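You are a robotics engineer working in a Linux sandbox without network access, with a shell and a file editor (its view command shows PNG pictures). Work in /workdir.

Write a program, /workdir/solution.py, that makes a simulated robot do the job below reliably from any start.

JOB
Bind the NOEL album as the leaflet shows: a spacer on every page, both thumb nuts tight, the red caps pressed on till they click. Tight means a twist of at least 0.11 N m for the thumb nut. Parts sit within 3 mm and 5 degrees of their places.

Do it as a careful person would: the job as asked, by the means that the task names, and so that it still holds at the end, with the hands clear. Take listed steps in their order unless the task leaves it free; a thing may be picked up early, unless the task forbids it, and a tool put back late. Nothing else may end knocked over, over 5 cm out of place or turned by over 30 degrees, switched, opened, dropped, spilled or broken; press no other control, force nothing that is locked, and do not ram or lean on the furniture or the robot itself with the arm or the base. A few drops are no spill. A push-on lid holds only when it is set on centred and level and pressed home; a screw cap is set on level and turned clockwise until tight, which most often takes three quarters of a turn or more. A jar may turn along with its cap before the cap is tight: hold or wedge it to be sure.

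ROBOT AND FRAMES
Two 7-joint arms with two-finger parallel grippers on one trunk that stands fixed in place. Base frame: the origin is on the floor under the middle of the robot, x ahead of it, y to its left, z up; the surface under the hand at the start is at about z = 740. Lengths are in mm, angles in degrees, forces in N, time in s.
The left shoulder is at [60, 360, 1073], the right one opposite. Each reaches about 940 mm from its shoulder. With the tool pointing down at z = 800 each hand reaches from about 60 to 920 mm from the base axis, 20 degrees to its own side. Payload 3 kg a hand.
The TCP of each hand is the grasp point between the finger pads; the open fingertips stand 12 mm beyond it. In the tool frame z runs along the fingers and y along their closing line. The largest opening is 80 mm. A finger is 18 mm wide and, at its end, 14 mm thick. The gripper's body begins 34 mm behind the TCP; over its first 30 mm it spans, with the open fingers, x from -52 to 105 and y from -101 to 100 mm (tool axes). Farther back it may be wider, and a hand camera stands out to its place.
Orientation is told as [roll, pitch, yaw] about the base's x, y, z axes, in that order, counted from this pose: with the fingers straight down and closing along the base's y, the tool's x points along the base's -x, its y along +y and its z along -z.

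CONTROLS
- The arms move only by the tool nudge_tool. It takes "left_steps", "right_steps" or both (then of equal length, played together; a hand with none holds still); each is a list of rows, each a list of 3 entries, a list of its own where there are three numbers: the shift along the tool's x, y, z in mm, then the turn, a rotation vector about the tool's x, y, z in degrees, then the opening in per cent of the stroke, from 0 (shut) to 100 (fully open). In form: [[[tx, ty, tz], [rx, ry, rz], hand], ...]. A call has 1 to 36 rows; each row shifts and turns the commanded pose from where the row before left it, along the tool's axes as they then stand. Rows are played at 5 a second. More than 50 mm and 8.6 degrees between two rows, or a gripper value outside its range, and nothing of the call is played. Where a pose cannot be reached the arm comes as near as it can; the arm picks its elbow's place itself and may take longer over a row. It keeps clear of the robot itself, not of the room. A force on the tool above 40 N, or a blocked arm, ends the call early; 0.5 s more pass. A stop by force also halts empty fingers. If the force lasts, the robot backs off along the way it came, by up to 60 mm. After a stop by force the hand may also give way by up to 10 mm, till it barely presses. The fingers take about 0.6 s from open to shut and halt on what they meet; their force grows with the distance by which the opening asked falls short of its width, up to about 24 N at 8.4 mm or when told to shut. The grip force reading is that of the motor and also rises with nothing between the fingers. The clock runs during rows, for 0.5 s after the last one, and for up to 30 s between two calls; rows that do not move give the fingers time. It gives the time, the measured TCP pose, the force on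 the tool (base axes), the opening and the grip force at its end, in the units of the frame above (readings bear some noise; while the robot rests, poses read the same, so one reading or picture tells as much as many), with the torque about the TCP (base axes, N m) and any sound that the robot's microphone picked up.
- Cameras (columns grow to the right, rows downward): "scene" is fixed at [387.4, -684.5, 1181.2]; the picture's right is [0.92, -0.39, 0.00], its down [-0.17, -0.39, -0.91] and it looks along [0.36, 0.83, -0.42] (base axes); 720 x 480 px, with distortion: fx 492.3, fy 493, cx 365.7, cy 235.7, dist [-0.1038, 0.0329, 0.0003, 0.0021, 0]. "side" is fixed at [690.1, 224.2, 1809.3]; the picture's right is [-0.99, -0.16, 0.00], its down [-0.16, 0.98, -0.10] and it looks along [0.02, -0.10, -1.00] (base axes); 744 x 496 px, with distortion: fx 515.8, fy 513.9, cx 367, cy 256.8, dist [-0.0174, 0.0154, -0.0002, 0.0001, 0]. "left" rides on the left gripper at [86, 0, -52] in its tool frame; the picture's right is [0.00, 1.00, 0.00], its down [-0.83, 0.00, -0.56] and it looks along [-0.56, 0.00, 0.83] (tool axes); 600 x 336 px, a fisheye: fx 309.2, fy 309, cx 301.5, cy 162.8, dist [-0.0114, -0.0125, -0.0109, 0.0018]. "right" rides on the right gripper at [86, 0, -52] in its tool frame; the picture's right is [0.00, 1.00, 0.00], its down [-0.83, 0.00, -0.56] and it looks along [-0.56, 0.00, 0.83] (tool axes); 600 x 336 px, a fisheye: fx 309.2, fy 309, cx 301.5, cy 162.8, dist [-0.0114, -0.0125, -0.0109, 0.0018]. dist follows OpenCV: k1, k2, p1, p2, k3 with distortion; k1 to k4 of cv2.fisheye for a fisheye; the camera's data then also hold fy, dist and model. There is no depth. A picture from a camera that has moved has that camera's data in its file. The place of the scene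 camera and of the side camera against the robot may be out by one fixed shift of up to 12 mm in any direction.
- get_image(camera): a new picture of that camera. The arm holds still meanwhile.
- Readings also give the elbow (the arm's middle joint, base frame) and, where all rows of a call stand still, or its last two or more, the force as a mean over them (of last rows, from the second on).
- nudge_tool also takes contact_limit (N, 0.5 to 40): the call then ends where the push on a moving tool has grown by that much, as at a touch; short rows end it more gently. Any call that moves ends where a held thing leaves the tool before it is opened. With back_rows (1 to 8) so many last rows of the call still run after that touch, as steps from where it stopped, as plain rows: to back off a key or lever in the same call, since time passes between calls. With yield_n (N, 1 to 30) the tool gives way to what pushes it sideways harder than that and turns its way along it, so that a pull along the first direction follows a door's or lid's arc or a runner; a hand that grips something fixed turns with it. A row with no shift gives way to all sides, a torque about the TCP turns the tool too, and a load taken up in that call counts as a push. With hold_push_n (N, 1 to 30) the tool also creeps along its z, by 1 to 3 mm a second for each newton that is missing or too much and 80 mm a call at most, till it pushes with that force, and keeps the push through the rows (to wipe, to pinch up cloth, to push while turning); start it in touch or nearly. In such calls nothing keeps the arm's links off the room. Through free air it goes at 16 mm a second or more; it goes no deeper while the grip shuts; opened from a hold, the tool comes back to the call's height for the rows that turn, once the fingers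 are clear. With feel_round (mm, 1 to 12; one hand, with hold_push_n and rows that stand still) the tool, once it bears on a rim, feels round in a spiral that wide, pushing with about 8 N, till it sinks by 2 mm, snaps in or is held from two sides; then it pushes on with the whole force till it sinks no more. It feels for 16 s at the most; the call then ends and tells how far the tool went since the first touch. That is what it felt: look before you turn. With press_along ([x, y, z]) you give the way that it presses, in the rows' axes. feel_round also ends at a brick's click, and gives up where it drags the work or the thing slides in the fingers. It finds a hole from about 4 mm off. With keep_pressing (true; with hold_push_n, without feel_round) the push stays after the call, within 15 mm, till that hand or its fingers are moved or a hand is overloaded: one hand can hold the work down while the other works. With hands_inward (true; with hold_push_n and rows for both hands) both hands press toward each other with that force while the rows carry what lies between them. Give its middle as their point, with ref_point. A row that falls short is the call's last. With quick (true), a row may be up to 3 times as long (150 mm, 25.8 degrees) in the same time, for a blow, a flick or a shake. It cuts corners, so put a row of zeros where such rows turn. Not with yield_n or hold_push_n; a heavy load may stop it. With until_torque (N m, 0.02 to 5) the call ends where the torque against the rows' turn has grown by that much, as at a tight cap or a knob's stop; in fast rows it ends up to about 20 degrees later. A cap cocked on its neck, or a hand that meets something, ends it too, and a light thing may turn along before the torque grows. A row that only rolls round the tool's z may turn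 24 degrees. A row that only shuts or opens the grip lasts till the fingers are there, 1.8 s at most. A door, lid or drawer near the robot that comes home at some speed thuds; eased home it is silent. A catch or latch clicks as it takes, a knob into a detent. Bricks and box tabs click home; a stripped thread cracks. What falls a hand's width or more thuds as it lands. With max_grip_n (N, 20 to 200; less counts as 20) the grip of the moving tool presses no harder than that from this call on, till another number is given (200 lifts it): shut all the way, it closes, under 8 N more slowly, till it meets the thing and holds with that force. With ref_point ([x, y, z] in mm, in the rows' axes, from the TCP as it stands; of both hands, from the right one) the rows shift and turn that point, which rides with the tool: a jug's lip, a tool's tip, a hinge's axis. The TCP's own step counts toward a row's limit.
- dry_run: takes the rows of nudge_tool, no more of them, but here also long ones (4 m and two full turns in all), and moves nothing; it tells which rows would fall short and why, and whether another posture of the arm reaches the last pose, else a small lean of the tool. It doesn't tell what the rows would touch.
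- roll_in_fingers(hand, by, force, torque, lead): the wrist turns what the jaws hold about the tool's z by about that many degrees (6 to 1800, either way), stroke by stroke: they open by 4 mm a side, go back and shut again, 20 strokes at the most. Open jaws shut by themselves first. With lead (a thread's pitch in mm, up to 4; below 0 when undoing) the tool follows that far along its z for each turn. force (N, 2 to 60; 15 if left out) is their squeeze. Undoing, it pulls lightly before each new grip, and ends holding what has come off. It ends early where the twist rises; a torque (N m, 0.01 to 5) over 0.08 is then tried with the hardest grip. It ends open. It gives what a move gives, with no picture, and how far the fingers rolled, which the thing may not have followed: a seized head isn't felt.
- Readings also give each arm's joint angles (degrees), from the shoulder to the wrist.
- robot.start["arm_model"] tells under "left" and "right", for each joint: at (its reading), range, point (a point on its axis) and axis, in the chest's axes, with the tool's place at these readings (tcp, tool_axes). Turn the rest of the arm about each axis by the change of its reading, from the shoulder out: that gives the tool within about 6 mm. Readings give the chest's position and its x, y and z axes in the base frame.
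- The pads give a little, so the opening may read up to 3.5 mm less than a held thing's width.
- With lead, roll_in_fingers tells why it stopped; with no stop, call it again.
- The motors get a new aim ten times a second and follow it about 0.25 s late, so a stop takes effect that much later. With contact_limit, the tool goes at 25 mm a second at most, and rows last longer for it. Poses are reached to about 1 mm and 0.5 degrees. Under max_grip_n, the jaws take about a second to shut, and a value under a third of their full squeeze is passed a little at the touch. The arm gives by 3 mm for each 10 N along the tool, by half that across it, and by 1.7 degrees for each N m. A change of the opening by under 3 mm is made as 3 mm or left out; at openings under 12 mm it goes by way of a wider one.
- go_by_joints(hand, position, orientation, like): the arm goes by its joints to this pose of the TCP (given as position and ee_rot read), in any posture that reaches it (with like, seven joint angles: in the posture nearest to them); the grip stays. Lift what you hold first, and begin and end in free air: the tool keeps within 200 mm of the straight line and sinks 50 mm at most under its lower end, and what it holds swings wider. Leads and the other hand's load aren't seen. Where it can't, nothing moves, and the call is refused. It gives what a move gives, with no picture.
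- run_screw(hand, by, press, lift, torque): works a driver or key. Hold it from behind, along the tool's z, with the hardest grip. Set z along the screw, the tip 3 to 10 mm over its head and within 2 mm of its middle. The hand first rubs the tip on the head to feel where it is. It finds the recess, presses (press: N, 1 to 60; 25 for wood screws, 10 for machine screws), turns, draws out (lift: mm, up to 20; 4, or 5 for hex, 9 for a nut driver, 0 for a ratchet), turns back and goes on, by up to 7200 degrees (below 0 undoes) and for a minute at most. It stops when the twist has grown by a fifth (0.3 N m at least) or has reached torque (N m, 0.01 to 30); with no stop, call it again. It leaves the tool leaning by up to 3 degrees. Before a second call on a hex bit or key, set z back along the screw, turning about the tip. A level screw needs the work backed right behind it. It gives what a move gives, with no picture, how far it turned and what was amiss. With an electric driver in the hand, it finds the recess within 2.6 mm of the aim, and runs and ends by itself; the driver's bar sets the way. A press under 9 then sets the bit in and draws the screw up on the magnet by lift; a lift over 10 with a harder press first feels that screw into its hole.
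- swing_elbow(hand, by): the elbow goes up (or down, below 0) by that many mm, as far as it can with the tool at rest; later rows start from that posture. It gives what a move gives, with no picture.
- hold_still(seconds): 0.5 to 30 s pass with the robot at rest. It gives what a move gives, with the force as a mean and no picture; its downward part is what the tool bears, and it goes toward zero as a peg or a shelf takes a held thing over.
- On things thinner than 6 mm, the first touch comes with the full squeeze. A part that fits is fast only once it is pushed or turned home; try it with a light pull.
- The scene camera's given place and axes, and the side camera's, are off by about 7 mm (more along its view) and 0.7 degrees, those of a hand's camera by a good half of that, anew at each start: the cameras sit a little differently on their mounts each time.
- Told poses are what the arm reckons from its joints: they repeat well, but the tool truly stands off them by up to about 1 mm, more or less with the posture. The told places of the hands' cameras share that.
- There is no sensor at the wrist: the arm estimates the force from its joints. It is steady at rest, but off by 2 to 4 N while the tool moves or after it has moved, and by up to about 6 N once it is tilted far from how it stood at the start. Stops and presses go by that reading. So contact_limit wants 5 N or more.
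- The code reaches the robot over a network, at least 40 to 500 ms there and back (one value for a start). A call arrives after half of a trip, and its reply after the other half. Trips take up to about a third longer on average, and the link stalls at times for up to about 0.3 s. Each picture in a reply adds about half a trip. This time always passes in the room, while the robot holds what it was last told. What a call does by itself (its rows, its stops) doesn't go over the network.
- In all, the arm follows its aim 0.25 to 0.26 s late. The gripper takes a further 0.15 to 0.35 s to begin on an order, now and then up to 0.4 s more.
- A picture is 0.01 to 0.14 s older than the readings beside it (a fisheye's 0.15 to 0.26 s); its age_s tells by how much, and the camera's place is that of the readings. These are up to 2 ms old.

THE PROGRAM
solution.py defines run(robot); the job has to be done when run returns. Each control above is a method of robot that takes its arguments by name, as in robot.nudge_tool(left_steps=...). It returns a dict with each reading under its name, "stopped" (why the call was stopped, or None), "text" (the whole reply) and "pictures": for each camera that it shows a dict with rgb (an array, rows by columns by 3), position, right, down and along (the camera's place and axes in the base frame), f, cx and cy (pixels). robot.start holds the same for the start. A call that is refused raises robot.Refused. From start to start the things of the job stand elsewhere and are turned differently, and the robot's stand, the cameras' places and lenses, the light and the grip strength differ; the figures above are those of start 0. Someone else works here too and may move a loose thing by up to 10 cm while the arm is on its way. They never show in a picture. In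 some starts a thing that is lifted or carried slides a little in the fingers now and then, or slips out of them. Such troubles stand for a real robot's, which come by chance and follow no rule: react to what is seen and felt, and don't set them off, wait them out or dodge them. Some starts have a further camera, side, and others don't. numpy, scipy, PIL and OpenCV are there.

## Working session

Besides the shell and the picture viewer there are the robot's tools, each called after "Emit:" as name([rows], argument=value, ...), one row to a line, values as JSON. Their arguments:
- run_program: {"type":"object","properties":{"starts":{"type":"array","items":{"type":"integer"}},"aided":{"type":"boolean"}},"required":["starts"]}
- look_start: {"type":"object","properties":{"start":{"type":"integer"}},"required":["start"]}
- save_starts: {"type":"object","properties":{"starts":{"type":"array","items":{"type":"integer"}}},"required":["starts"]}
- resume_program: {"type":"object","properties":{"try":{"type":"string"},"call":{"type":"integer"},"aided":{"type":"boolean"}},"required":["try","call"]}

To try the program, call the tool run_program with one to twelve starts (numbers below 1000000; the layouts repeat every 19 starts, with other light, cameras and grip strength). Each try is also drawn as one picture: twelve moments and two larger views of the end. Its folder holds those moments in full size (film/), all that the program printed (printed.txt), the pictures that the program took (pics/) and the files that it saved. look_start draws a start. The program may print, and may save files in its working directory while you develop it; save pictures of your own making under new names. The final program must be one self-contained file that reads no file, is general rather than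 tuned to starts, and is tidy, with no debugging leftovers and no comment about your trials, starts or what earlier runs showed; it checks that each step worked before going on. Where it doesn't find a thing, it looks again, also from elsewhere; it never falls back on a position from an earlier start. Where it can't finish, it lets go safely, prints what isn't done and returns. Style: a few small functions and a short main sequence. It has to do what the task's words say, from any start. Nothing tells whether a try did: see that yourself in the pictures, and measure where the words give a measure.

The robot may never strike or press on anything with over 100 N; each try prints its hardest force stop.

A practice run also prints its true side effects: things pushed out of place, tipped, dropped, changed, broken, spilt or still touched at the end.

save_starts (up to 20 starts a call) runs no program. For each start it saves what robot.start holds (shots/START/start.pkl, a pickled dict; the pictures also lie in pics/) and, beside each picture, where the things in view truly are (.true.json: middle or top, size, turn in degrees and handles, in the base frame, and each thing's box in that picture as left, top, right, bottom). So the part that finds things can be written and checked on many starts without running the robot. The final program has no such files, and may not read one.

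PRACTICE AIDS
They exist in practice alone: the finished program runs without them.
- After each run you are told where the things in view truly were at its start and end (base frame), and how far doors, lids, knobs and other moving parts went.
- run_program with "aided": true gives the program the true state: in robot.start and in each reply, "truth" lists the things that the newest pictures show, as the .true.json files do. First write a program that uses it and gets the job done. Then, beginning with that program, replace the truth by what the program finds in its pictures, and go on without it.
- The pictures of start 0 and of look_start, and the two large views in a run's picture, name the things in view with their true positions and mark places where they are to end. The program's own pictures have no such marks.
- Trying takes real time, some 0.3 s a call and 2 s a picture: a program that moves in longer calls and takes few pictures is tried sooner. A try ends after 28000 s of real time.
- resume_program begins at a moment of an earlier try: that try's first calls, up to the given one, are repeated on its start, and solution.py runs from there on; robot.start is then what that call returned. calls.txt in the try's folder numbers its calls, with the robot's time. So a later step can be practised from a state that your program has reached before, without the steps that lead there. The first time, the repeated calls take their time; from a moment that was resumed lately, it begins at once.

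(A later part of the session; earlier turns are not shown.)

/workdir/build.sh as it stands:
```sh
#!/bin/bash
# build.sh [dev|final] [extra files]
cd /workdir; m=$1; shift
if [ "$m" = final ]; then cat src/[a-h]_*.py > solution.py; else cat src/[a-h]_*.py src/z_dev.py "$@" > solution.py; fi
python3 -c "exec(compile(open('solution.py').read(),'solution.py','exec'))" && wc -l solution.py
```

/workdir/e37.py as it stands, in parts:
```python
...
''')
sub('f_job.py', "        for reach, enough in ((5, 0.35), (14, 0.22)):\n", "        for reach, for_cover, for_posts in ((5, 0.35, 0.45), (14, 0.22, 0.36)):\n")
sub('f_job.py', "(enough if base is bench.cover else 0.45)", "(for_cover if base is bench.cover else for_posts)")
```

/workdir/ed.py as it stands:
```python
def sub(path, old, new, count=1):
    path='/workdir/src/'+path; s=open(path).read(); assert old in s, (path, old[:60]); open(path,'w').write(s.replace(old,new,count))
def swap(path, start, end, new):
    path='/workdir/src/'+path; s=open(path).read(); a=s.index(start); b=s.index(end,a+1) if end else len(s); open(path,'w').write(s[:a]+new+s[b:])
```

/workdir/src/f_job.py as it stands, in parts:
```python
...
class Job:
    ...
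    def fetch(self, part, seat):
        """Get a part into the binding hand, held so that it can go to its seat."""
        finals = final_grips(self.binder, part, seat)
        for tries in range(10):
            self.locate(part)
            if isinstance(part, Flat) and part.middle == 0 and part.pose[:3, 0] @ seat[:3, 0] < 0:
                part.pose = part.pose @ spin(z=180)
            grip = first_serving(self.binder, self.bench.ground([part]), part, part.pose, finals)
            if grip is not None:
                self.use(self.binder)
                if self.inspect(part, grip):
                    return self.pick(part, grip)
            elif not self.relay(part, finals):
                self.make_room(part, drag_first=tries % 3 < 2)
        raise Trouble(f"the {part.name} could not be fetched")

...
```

Emit:
run_program(starts=[128,129,130,131,132,133,134,135,136,138])

```text
start 128: the program ran to its end; ended at 1229 s after 612 calls; force stops 0; side effects: none; picture: runs/041_start128/film.png
truly, at the start (base frame, mm): album page middle [840.0, 370.0, 756.0], turned -90.0 degrees; spacer strip middle [680.0, 175.0, 755.0], turned -90.0 degrees; album page middle [840.0, -190.0, 756.0], turned -90.0 degrees; spacer strip middle [680.0, 115.0, 755.0], turned -90.0 degrees; album page middle [750.0, 355.0, 756.0], turned -90.0 degrees; spacer strip middle [680.0, 55.0, 755.0], turned -90.0 degrees; album page middle [750.0, -175.0, 756.0], turned -90.0 degrees; spacer strip middle [680.0, -5.0, 755.0], turned -90.0 degrees; plaid front cover middle [655.0, 335.0, 758.0], turned -90.0 degrees; label plate middle [655.0, -120.0, 754.0], turned -90.0 degrees; thumb nut middle [784.0, -320.0, 752.0], turned 72.0 degrees; brad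 cap middle [580.0, -281.0, 744.0], turned -135.0 degrees; thumb nut middle [775.0, -67.0, 752.0], turned 103.0 degrees; brad cap middle [733.0, -285.0, 750.0], turned -155.0 degrees; project board middle [750.0, 85.0, 746.0], turned -90.0 degrees; album back cover middle [810.0, 85.0, 765.0], turned -90.0 degrees
truly, at the end (base frame, mm): album page middle [808.0, 87.0, 752.0], turned -89.0 degrees; spacer strip middle [806.0, 189.0, 753.0], turned -89.0 degrees; album page middle [807.0, 103.0, 759.0], turned -90.0 degrees; spacer strip middle [807.0, 189.0, 760.0], turned -90.0 degrees; album page middle [805.0, 119.0, 765.0], turned -91.0 degrees; spacer strip middle [806.0, 188.0, 766.0], turned -91.0 degrees; album page middle [805.0, 134.0, 771.0], turned -91.0 degrees; spacer strip middle [806.0, 188.0, 773.0], turned -90.0 degrees; plaid front cover middle [805.0, 151.0, 780.0], turned -91.0 degrees; label plate middle [805.0, 136.0, 779.0], turned -92.0 degrees; thumb nut middle [827.0, 189.0, 784.0], turned -64.0 degrees; brad cap middle [804.0, 115.0, 785.0], turned 163.0 degrees; thumb nut middle [785.0, 188.0, 784.0], turned 3.0 degrees; brad cap middle [805.0, 157.0, 785.0], turned 154.0 degrees; tea towel middle [922.0, -495.0, 761.0], its own corners [[1002.0, -604.0, 748.0], [925.0, -581.0, 748.0], [803.0, -414.0, 741.0], [987.0, -528.0, 773.0]], 20% lying open
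[612] The album is bound.

start 129: the program ran to its end; ended at 1369 s after 608 calls; force stops 0; side effects: none; picture: runs/041_start129/film.png
truly, at the start (base frame, mm): album page middle [840.0, 320.0, 756.0], turned -90.0 degrees; spacer strip middle [680.0, 125.0, 755.0], turned -90.0 degrees; album page middle [840.0, -240.0, 756.0], turned -90.0 degrees; spacer strip middle [680.0, 65.0, 755.0], turned -90.0 degrees; album page middle [750.0, 305.0, 756.0], turned -90.0 degrees; spacer strip middle [680.0, 5.0, 755.0], turned -90.0 degrees; album page middle [750.0, -225.0, 756.0], turned -90.0 degrees; spacer strip middle [680.0, -55.0, 755.0], turned -90.0 degrees; plaid front cover middle [655.0, 285.0, 758.0], turned -90.0 degrees; label plate middle [655.0, -170.0, 754.0], turned -90.0 degrees; thumb nut middle [754.0, -364.0, 752.0], turned -85.0 degrees; brad cap middle [756.0, -78.0, 750.0], turned -9.0 degrees; thumb nut middle [674.0, -374.0, 752.0], turned 63.0 degrees; brad cap middle [694.0, -114.0, 750.0], turned -59.0 degrees; project board middle [750.0, 35.0, 746.0], turned -90.0 degrees; album back cover middle [810.0, 35.0, 765.0], turned -90.0 degrees
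truly, at the end (base frame, mm): album page middle [808.0, 38.0, 752.0], turned -91.0 degrees; spacer strip middle [808.0, 141.0, 753.0], turned -91.0 degrees; album page middle [809.0, 55.0, 759.0], turned -90.0 degrees; spacer strip middle [808.0, 140.0, 760.0], turned -90.0 degrees; album page middle [807.0, 71.0, 765.0], turned -91.0 degrees; spacer strip middle [808.0, 141.0, 766.0], turned -92.0 degrees; album page middle [807.0, 87.0, 771.0], turned -92.0 degrees; spacer strip middle [808.0, 141.0, 773.0], turned -91.0 degrees; plaid front cover middle [807.0, 103.0, 780.0], turned -92.0 degrees; label plate middle [806.0, 88.0, 779.0], turned -92.0 degrees; thumb nut middle [788.0, 141.0, 784.0], turned 150.0 degrees; brad cap middle [807.0, 109.0, 785.0], turned -71.0 degrees; thumb nut middle [830.0, 141.0, 784.0], turned -59.0 degrees; brad cap middle [806.0, 67.0, 785.0], turned -121.0 degrees; tea towel middle [922.0, -545.0, 761.0], its own corners [[1003.0, -654.0, 748.0], [925.0, -631.0, 748.0], [803.0, -463.0, 741.0], [987.0, -578.0, 773.0]], 20% lying open
[608] The album is bound.

start 130: the program ran to its end; ended at 1287 s after 625 calls; force stops 0; side effects: none; picture: runs/041_start130/film.png
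truly, at the start (base frame, mm): album page middle [840.0, 320.0, 756.0], turned -90.0 degrees; spacer strip middle [680.0, 125.0, 755.0], turned -90.0 degrees; album page middle [840.0, -240.0, 756.0], turned -90.0 degrees; spacer strip middle [680.0, 65.0, 755.0], turned -90.0 degrees; album page middle [750.0, 305.0, 756.0], turned -90.0 degrees; spacer strip middle [680.0, 5.0, 755.0], turned -90.0 degrees; album page middle [750.0, -225.0, 756.0], turned -90.0 degrees; spacer strip middle [680.0, -55.0, 755.0], turned -90.0 degrees; plaid front cover middle [655.0, 285.0, 758.0], turned -90.0 degrees; label plate middle [655.0, -170.0, 754.0], turned -90.0 degrees; thumb nut middle [602.0, -378.0, 752.0], turned -31.0 degrees; brad cap middle [696.0, -152.0, 750.0], turned 20.0 degrees; thumb nut middle [730.0, -129.0, 752.0], turned -91.0 degrees; brad cap middle [740.0, -90.0, 750.0], turned -137.0 degrees; project board middle [750.0, 35.0, 746.0], turned -90.0 degrees; album back cover middle [810.0, 35.0, 765.0], turned -90.0 degrees
truly, at the end (base frame, mm): album page middle [807.0, 37.0, 752.0], turned -90.0 degrees; spacer strip middle [806.0, 139.0, 753.0], turned -90.0 degrees; album page middle [807.0, 53.0, 759.0], turned -89.0 degrees; spacer strip middle [805.0, 139.0, 760.0], turned -89.0 degrees; album page middle [806.0, 69.0, 765.0], turned -90.0 degrees; spacer strip middle [805.0, 139.0, 766.0], turned -90.0 degrees; album page middle [805.0, 85.0, 771.0], turned -90.0 degrees; spacer strip middle [806.0, 139.0, 773.0], turned -90.0 degrees; plaid front cover middle [805.0, 101.0, 780.0], turned -90.0 degrees; label plate middle [806.0, 87.0, 779.0], turned -90.0 degrees; thumb nut middle [827.0, 139.0, 784.0], turned -161.0 degrees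; brad cap middle [805.0, 107.0, 785.0], turned -54.0 degrees; thumb nut middle [785.0, 139.0, 784.0], turned 121.0 degrees; brad cap middle [805.0, 65.0, 785.0], turned 143.0 degrees; tea towel middle [922.0, -545.0, 761.0], its own corners [[1003.0, -654.0, 748.0], [925.0, -631.0, 748.0], [803.0, -463.0, 741.0], [987.0, -578.0, 773.0]], 20% lying open
[625] The album is bound.

start 131: the program ran to its end; ended at 1461 s after 733 calls; force stops 0; side effects: none; picture: runs/041_start131/film.png
truly, at the start (base frame, mm): album page middle [840.0, 320.0, 756.0], turned -90.0 degrees; spacer strip middle [680.0, 125.0, 755.0], turned -90.0 degrees; album page middle [840.0, -240.0, 756.0], turned -90.0 degrees; spacer strip middle [680.0, 65.0, 755.0], turned -90.0 degrees; album page middle [750.0, 305.0, 756.0], turned -90.0 degrees; spacer strip middle [680.0, 5.0, 755.0], turned -90.0 degrees; album page middle [750.0, -225.0, 756.0], turned -90.0 degrees; spacer strip middle [680.0, -55.0, 755.0], turned -90.0 degrees; plaid front cover middle [655.0, 285.0, 758.0], turned -90.0 degrees; label plate middle [655.0, -170.0, 754.0], turned -90.0 degrees; thumb nut middle [762.0, -354.0, 752.0], turned -162.0 degrees; brad cap middle [742.0, -72.0, 750.0], turned 96.0 degrees; thumb nut middle [703.0, -104.0, 752.0], turned 84.0 degrees; brad cap middle [717.0, -412.0, 744.0], turned 83.0 degrees; project board middle [750.0, 35.0, 746.0], turned -90.0 degrees; album back cover middle [810.0, 35.0, 765.0], turned -90.0 degrees
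truly, at the end (base frame, mm): album page middle [810.0, 38.0, 752.0], turned -90.0 degrees; spacer strip middle [810.0, 140.0, 753.0], turned -90.0 degrees; album page middle [810.0, 54.0, 759.0], turned -90.0 degrees; spacer strip middle [810.0, 141.0, 760.0], turned -90.0 degrees; album page middle [810.0, 71.0, 765.0], turned -90.0 degrees; spacer strip middle [811.0, 141.0, 766.0], turned -90.0 degrees; album page middle [810.0, 87.0, 771.0], turned -90.0 degrees; spacer strip middle [811.0, 141.0, 773.0], turned -90.0 degrees; plaid front cover middle [810.0, 103.0, 780.0], turned -91.0 degrees; label plate middle [811.0, 88.0, 779.0], turned -91.0 degrees; thumb nut middle [831.0, 140.0, 784.0], turned -36.0 degrees; brad cap middle [810.0, 67.0, 785.0], turned 59.0 degrees; thumb nut middle [789.0, 141.0, 784.0], turned -152.0 degrees; brad cap middle [810.0, 109.0, 785.0], turned 6.0 degrees; tea towel middle [922.0, -545.0, 761.0], its own corners [[1003.0, -654.0, 748.0], [925.0, -631.0, 748.0], [803.0, -463.0, 741.0], [987.0, -578.0, 773.0]], 20% lying open
[245] Mishap: stopped in row 4 (left hand): the held thing left the tool; the commanded pose is now the measured one
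[436] Mishap: stopped in row 9 (left hand): the held thing left the tool; the commanded pose is now the measured one
[733] The album is bound.

start 132: the program ran to its end; ended at 1175 s after 660 calls; force stops 0; side effects: none; picture: runs/041_start132/film.png
truly, at the start (base frame, mm): album page middle [840.0, 420.0, 756.0], turned -90.0 degrees; spacer strip middle [680.0, 225.0, 755.0], turned -90.0 degrees; album page middle [840.0, -140.0, 756.0], turned -90.0 degrees; spacer strip middle [680.0, 165.0, 755.0], turned -90.0 degrees; album page middle [750.0, 405.0, 756.0], turned -90.0 degrees; spacer strip middle [680.0, 105.0, 755.0], turned -90.0 degrees; album page middle [750.0, -125.0, 756.0], turned -90.0 degrees; spacer strip middle [680.0, 45.0, 755.0], turned -90.0 degrees; plaid front cover middle [655.0, 385.0, 758.0], turned -90.0 degrees; label plate middle [655.0, -70.0, 754.0], turned -90.0 degrees; thumb nut middle [699.0, -246.0, 752.0], turned -110.0 degrees; brad cap middle [668.0, -312.0, 744.0], turned 156.0 degrees; thumb nut middle [583.0, -290.0, 746.0], turned -68.0 degrees; brad cap middle [660.0, -238.0, 750.0], turned 28.0 degrees; project board middle [750.0, 135.0, 746.0], turned -90.0 degrees; album back cover middle [810.0, 135.0, 765.0], turned -90.0 degrees
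truly, at the end (base frame, mm): album page middle [808.0, 138.0, 752.0], turned -90.0 degrees; spacer strip middle [808.0, 240.0, 753.0], turned -90.0 degrees; album page middle [808.0, 154.0, 759.0], turned -90.0 degrees; spacer strip middle [807.0, 240.0, 760.0], turned -90.0 degrees; album page middle [808.0, 170.0, 765.0], turned -90.0 degrees; spacer strip middle [808.0, 240.0, 766.0], turned -90.0 degrees; album page middle [807.0, 186.0, 771.0], turned -90.0 degrees; spacer strip middle [808.0, 240.0, 773.0], turned -90.0 degrees; plaid front cover middle [807.0, 201.0, 780.0], turned -90.0 degrees; label plate middle [808.0, 187.0, 779.0], turned -90.0 degrees; thumb nut middle [787.0, 240.0, 784.0], turned -8.0 degrees; brad cap middle [807.0, 207.0, 785.0], turned 98.0 degrees; thumb nut middle [829.0, 240.0, 784.0], turned 43.0 degrees; brad cap middle [807.0, 165.0, 785.0], turned -32.0 degrees; tea towel middle [922.0, -445.0, 761.0], its own corners [[1002.0, -554.0, 748.0], [925.0, -531.0, 748.0], [803.0, -364.0, 741.0], [987.0, -478.0, 773.0]], 20% lying open; project board middle [748.0, 136.0, 746.0], turned -90.0 degrees
[660] The album is bound.

start 133: the program ran to its end; ended at 1195 s after 632 calls; force stops 0; side effects: none; picture: runs/041_start133/film.png
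truly, at the start (base frame, mm): album page middle [840.0, 420.0, 756.0], turned -90.0 degrees; spacer strip middle [680.0, 225.0, 755.0], turned -90.0 degrees; album page middle [840.0, -140.0, 756.0], turned -90.0 degrees; spacer strip middle [680.0, 165.0, 755.0], turned -90.0 degrees; album page middle [750.0, 405.0, 756.0], turned -90.0 degrees; spacer strip middle [680.0, 105.0, 755.0], turned -90.0 degrees; album page middle [750.0, -125.0, 756.0], turned -90.0 degrees; spacer strip middle [680.0, 45.0, 755.0], turned -90.0 degrees; plaid front cover middle [655.0, 385.0, 758.0], turned -90.0 degrees; label plate middle [655.0, -70.0, 754.0], turned -90.0 degrees; thumb nut middle [692.0, -297.0, 748.0], turned 28.0 degrees; brad cap middle [575.0, -187.0, 744.0], turned 163.0 degrees; thumb nut middle [579.0, -289.0, 746.0], turned -10.0 degrees; brad cap middle [724.0, -5.0, 750.0], turned -113.0 degrees; project board middle [750.0, 135.0, 746.0], turned -90.0 degrees; album back cover middle [810.0, 135.0, 765.0], turned -90.0 degrees
truly, at the end (base frame, mm): album page middle [811.0, 139.0, 752.0], turned -89.0 degrees; spacer strip middle [810.0, 240.0, 753.0], turned -89.0 degrees; album page middle [810.0, 154.0, 759.0], turned -89.0 degrees; spacer strip middle [809.0, 240.0, 760.0], turned -90.0 degrees; album page middle [810.0, 170.0, 765.0], turned -90.0 degrees; spacer strip middle [809.0, 240.0, 766.0], turned -90.0 degrees; album page middle [810.0, 186.0, 771.0], turned -90.0 degrees; spacer strip middle [809.0, 240.0, 773.0], turned -90.0 degrees; plaid front cover middle [809.0, 202.0, 780.0], turned -90.0 degrees; label plate middle [809.0, 188.0, 779.0], turned -90.0 degrees; thumb nut middle [789.0, 240.0, 784.0], turned 110.0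 degrees; brad cap middle [809.0, 208.0, 785.0], turned 93.0 degrees; thumb nut middle [831.0, 241.0, 784.0], turned 74.0 degrees; brad cap middle [809.0, 166.0, 785.0], turned -145.0 degrees; tea towel middle [922.0, -445.0, 761.0], its own corners [[1003.0, -554.0, 748.0], [925.0, -531.0, 748.0], [803.0, -363.0, 741.0], [987.0, -478.0, 773.0]], 20% lying open; project board middle [750.0, 136.0, 746.0], turned -90.0 degrees
[592] Mishap: the cap did not come up with the fingers
[632] The album is bound.

start 134: the program ran to its end; ended at 1362 s after 664 calls; force stops 0; side effects: none; picture: runs/041_start134/film.png
truly, at the start (base frame, mm): album page middle [840.0, 320.0, 756.0], turned -90.0 degrees; spacer strip middle [680.0, 125.0, 755.0], turned -90.0 degrees; album page middle [840.0, -240.0, 756.0], turned -90.0 degrees; spacer strip middle [680.0, 65.0, 755.0], turned -90.0 degrees; album page middle [750.0, 305.0, 756.0], turned -90.0 degrees; spacer strip middle [680.0, 5.0, 755.0], turned -90.0 degrees; album page middle [750.0, -225.0, 756.0], turned -90.0 degrees; spacer strip middle [680.0, -55.0, 755.0], turned -90.0 degrees; plaid front cover middle [655.0, 285.0, 758.0], turned -90.0 degrees; label plate middle [655.0, -170.0, 754.0], turned -90.0 degrees; thumb nut middle [687.0, -347.0, 752.0], turned 52.0 degrees; brad cap middle [593.0, -280.0, 744.0], turned 67.0 degrees; thumb nut middle [714.0, -90.0, 752.0], turned -164.0 degrees; brad cap middle [652.0, -369.0, 750.0], turned -147.0 degrees
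truly, at the end (base frame, mm): album page middle [809.0, 37.0, 752.0], turned -89.0 degrees; spacer strip middle [808.0, 140.0, 753.0], turned -89.0 degrees; album page middle [809.0, 53.0, 759.0], turned -89.0 degrees; spacer strip middle [807.0, 139.0, 760.0], turned -89.0 degrees; album page middle [809.0, 69.0, 765.0], turned -89.0 degrees; spacer strip middle [808.0, 140.0, 766.0], turned -91.0 degrees; album page middle [808.0, 85.0, 771.0], turned -90.0 degrees; spacer strip middle [808.0, 140.0, 773.0], turned -91.0 degrees; plaid front cover middle [808.0, 102.0, 780.0], turned -90.0 degrees; label plate middle [808.0, 87.0, 779.0], turned -91.0 degrees; thumb nut middle [787.0, 139.0, 784.0], turned -161.0 degrees; brad cap middle [808.0, 108.0, 785.0], turned -3.0 degrees; thumb nut middle [829.0, 139.0, 784.0], turned -72.0 degrees; brad cap middle [808.0, 66.0, 785.0], turned 142.0 degrees; tea towel middle [922.0, -545.0, 761.0], its own corners [[1003.0, -654.0, 748.0], [925.0, -631.0, 748.0], [803.0, -463.0, 741.0], [987.0, -578.0, 773.0]], 20% lying open
[664] The album is bound.

start 135: the program ran to its end; ended at 1331 s after 646 calls; force stops 0; side effects: none; picture: runs/041_start135/film.png
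truly, at the start (base frame, mm): album page middle [840.0, 420.0, 756.0], turned -90.0 degrees; spacer strip middle [680.0, 225.0, 755.0], turned -90.0 degrees; album page middle [840.0, -140.0, 756.0], turned -90.0 degrees; spacer strip middle [680.0, 165.0, 755.0], turned -90.0 degrees; album page middle [750.0, 405.0, 756.0], turned -90.0 degrees; spacer strip middle [680.0, 105.0, 755.0], turned -90.0 degrees; album page middle [750.0, -125.0, 756.0], turned -90.0 degrees; spacer strip middle [680.0, 45.0, 755.0], turned -90.0 degrees; plaid front cover middle [655.0, 385.0, 758.0], turned -90.0 degrees; label plate middle [655.0, -70.0, 754.0], turned -90.0 degrees; thumb nut middle [588.0, -264.0, 746.0], turned -70.0 degrees; brad cap middle [654.0, -179.0, 750.0], turned -54.0 degrees; thumb nut middle [595.0, -309.0, 746.0], turned -139.0 degrees; brad cap middle [712.0, -252.0, 750.0], turned 81.0 degrees; project board middle [750.0, 135.0, 746.0], turned -90.0 degrees; album back cover middle [810.0, 135.0, 765.0], turned -90.0 degrees
truly, at the end (base frame, mm): album page middle [808.0, 141.0, 752.0], turned -90.0 degrees; spacer strip middle [808.0, 243.0, 753.0], turned -90.0 degrees; album page middle [807.0, 157.0, 759.0], turned -90.0 degrees; spacer strip middle [807.0, 243.0, 760.0], turned -90.0 degrees; album page middle [807.0, 173.0, 765.0], turned -90.0 degrees; spacer strip middle [808.0, 243.0, 766.0], turned -90.0 degrees; album page middle [807.0, 189.0, 771.0], turned -91.0 degrees; spacer strip middle [808.0, 242.0, 773.0], turned -91.0 degrees; plaid front cover middle [807.0, 204.0, 780.0], turned -90.0 degrees; label plate middle [807.0, 190.0, 779.0], turned -90.0 degrees; thumb nut middle [829.0, 242.0, 784.0], turned 5.0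 degrees; brad cap middle [807.0, 168.0, 785.0], turned -105.0 degrees; thumb nut middle [787.0, 242.0, 784.0], turned -46.0 degrees; brad cap middle [807.0, 210.0, 785.0], turned 30.0 degrees; tea towel middle [922.0, -445.0, 761.0], its own corners [[1002.0, -554.0, 748.0], [925.0, -531.0, 748.0], [803.0, -364.0, 741.0], [987.0, -478.0, 773.0]], 20% lying open; project board middle [748.0, 137.0, 746.0], turned -90.0 degrees
[646] The album is bound.

start 136: the program ran to its end; ended at 1260 s after 616 calls; force stops 0; side effects: none; picture: runs/041_start136/film.png
truly, at the start (base frame, mm): album page middle [840.0, 420.0, 756.0], turned -90.0 degrees; spacer strip middle [680.0, 225.0, 755.0], turned -90.0 degrees; album page middle [840.0, -140.0, 756.0], turned -90.0 degrees; spacer strip middle [680.0, 165.0, 755.0], turned -90.0 degrees; album page middle [750.0, 405.0, 756.0], turned -90.0 degrees; spacer strip middle [680.0, 105.0, 755.0], turned -90.0 degrees; album page middle [750.0, -125.0, 756.0], turned -90.0 degrees; spacer strip middle [680.0, 45.0, 755.0], turned -90.0 degrees; plaid front cover middle [655.0, 385.0, 758.0], turned -90.0 degrees; label plate middle [655.0, -70.0, 754.0], turned -90.0 degrees; thumb nut middle [779.0, -4.0, 752.0], turned -167.0 degrees; brad cap middle [702.0, -226.0, 750.0], turned 0.0 degrees; thumb nut middle [636.0, -299.0, 746.0], turned 19.0 degrees; brad cap middle [583.0, -303.0, 744.0], turned -29.0 degrees; project board middle [750.0, 135.0, 746.0], turned -90.0 degrees; album back cover middle [810.0, 135.0, 765.0], turned -90.0 degrees
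truly, at the end (base frame, mm): album page middle [811.0, 140.0, 752.0], turned -90.0 degrees; spacer strip middle [811.0, 242.0, 753.0], turned -90.0 degrees; album page middle [811.0, 156.0, 759.0], turned -90.0 degrees; spacer strip middle [811.0, 242.0, 760.0], turned -90.0 degrees; album page middle [810.0, 172.0, 765.0], turned -90.0 degrees; spacer strip middle [810.0, 242.0, 766.0], turned -90.0 degrees; album page middle [810.0, 188.0, 771.0], turned -90.0 degrees; spacer strip middle [811.0, 242.0, 773.0], turned -90.0 degrees; plaid front cover middle [810.0, 204.0, 780.0], turned -91.0 degrees; label plate middle [810.0, 189.0, 779.0], turned -91.0 degrees; thumb nut middle [789.0, 242.0, 784.0], turned -92.0 degrees; brad cap middle [810.0, 210.0, 785.0], turned -61.0 degrees; thumb nut middle [831.0, 242.0, 784.0], turned 100.0 degrees; brad cap middle [810.0, 168.0, 785.0], turned -90.0 degrees; tea towel middle [922.0, -445.0, 761.0], its own corners [[1003.0, -554.0, 748.0], [925.0, -531.0, 748.0], [803.0, -363.0, 741.0], [987.0, -478.0, 773.0]], 20% lying open; project board middle [751.0, 137.0, 746.0], turned -90.0 degrees
[616] The album is bound.

start 138: the program ran to its end; ended at 1427 s after 729 calls; force stops 0; side effects: none; picture: runs/041_start138/film.png
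truly, at the start (base frame, mm): album page middle [840.0, 270.0, 756.0], turned -90.0 degrees; spacer strip middle [680.0, 75.0, 755.0], turned -90.0 degrees; album page middle [840.0, -290.0, 756.0], turned -90.0 degrees; spacer strip middle [680.0, 15.0, 755.0], turned -90.0 degrees; album page middle [750.0, 255.0, 756.0], turned -90.0 degrees; spacer strip middle [680.0, -45.0, 755.0], turned -90.0 degrees; album page middle [750.0, -275.0, 756.0], turned -90.0 degrees; spacer strip middle [680.0, -105.0, 755.0], turned -90.0 degrees; plaid front cover middle [655.0, 235.0, 758.0], turned -90.0 degrees; label plate middle [655.0, -220.0, 754.0], turned -90.0 degrees; thumb nut middle [575.0, -321.0, 746.0], turned -147.0 degrees; brad cap middle [737.0, -408.0, 750.0], turned 127.0 degrees; thumb nut middle [698.0, -383.0, 752.0], turned 36.0 degrees; brad cap middle [695.0, -202.0, 750.0], turned 145.0 degrees; project board middle [750.0, -15.0, 746.0], turned -90.0 degrees; album back cover middle [810.0, -15.0, 765.0], turned -90.0 degrees
truly, at the end (base frame, mm): album page middle [805.0, -11.0, 752.0], turned -89.0 degrees; spacer strip middle [804.0, 91.0, 753.0], turned -89.0 degrees; album page middle [805.0, 5.0, 759.0], turned -90.0 degrees; spacer strip middle [805.0, 91.0, 760.0], turned -90.0 degrees; album page middle [804.0, 21.0, 765.0], turned -90.0 degrees; spacer strip middle [804.0, 91.0, 766.0], turned -90.0 degrees; album page middle [804.0, 37.0, 771.0], turned -90.0 degrees; spacer strip middle [804.0, 90.0, 773.0], turned -90.0 degrees; plaid front cover middle [804.0, 52.0, 780.0], turned -90.0 degrees; label plate middle [804.0, 38.0, 779.0], turned 91.0 degrees; thumb nut middle [825.0, 91.0, 784.0], turned -110.0 degrees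; brad cap middle [804.0, 58.0, 785.0], turned 66.0 degrees; thumb nut middle [783.0, 90.0, 784.0], turned 117.0 degrees; brad cap middle [804.0, 16.0, 785.0], turned 75.0 degrees; tea towel middle [922.0, -595.0, 761.0], its own corners [[1003.0, -704.0, 748.0], [925.0, -681.0, 748.0], [803.0, -513.0, 741.0], [987.0, -628.0, 773.0]], 20% lying open
[729] The album is bound.
```

```bash
cd /workdir; sed -n '/\] square/,$p' runs/041_start138/log.txt | grep -v pushing | cut -c1-150 | head -24; echo; awk -F'[][]' '$2>=578 && $2<=600' runs/041_start133/log.txt | grep -v pushing | cut -c1-150; echo; sed -n '/\] square/,$p' runs/041_start129/log.txt | grep -E "trace|square|press|centre|tap|push |approach" | cut -c1-110
```

```text
[611] square left t=1201.2 real=2011
[614]   stop stopped in row 7 (left hand): the force on the tool changed by as much as was asked; the commanded pose now li
[621] label left t=1224.1 real=2046
[624]   #149 flat label [ 651.06 -218.98  755.38   -0.05    0.    -89.7 ] was [ 650.79 -219.78  754.82    0.      0.    -89.52]
[624] pick label right 
[630]   #150 measure_held [ 0.16 -0.08 -0.58 -0.14 -0.3  -0.12] 0.86
[630] put right 
[632]   #151 measure_held [-0.15  0.04  0.05 -0.07 -0.06 -0.05] 0.83
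[638]   #152 flat label [ 676.53 -105.14  755.      0.03    0.15 -179.69] was [ 675.54 -104.37  755.      0.      0.   -179.74]
[638] pick label left 
[643]   #153 measure_held [ 0.25 -0.02 -0.19 -0.01 -0.11 -0.05] 0.86
[643] thread label front cover left 
[645]   #154 measure_held [ 0.2  -0.04 -0.17 -0.01 -0.1  -0.04] 0.86
[645]   #154 trace [-0.54  0.14  0.   -0.  ] 0.73
[647]   approach [-0.31  0.28 -3.65]
[648]   #155 measure_held [-0.    0.    0.1   0.1  -0.11  0.  ] 0.81
[651]   #156 measure_seated [-1.    0.13 -7.23  0.05 -0.05 -0.05] 0.77
[651] press cap left t=1283.8 real=2096
[654]   #157 knob cap [ 734.54 -406.5   745.71   -0.      0.      0.37] was [ 734.77 -406.93  745.78]
[654] pick cap right 
[661]   #158 measure_held [ 0.49  0.64 -0.   -0.    0.    0.  ] 0.65
[662] put right 
[664]   #159 measure_held [ 0.08  0.12 -0.    0.    0.    0.  ] 0.64
[670]   #160 knob cap [625.65  -1.28 745.56   0.     0.     0.37] was [625.19  -0.08 746.  ]

[581]   SOUND heard: snap
[582]   push [808.76 206.92 793.78] F [-3.5  2.1  6.6] clicks 1
[585]   #142 trace [-0.68  0.22  0.   -0.  ] 0.48
[585]   gauge 0.67 off [-0.02  0.06]
[585] press cap left t=1110.2 real=1737
[587]   #143 knob cap [724.73  -4.9  745.79   0.     0.    -0.  ] was [725.17  -3.3  745.78]
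[587] pick cap left 
[591]   #144 measure_held [-0.1   0.28 -0.    0.    0.    0.  ] 0.7
[592]   stop stopped in row 7 (left hand): the held thing left the tool; the commanded pose is now the measured one
[592] Mishap: the cap did not come up with the fingers
[592] recover left 
[596]   #145 follow_board [ 0.24 -0.22 -0.28  0.01 -0.02 -0.1 ] 0.95
[596]   follow_board [750.12 135.45 746.     0.     0.   -89.96]

[510] square left t=1177.6 real=1860
[529]   #132 trace [ 0.53  1.1   0.   -1.3 ] 0.86
[535]   approach [ 0.03 -0.   -4.23]
[539] press cap left t=1235.3 real=1935
[562]   #140 trace [-0.31  0.14  0.   -0.  ] 0.55
[568]   approach [ 0.11  0.21 -3.18]
[576]   push [806.8  107.52 794.93] F [-5.7 -0.7  5.4] clicks 1
[579]   #141 trace [-0.74 -0.26  0.   -0.6 ] 0.52
[579] press cap left t=1314.2 real=2032
[588]   #144 trace [0.47 0.08 0.   0.  ] 0.56
[592]   approach [ 0.17  0.73 -0.59]
[602]   push [803.92  67.04 794.43] F [-4.6 -1.8  3.8] clicks 2
[605]   #145 trace [-0.49 -0.84  0.    0.3 ] 0.59
```

```bash
cd /workdir; cat src/x6.py; python3 - <<'EOF'
from ed import *
sub('f_job.py','part.pose[:3, 0] @ seat[:3, 0] < 0:','part.pose[:3, 0] @ seat[:3, 0] < -0.3:',1)
EOF
./build.sh dev src/x6.py
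```

```text
DROP.update(p=0.14, left=4)
2054 solution.py
```

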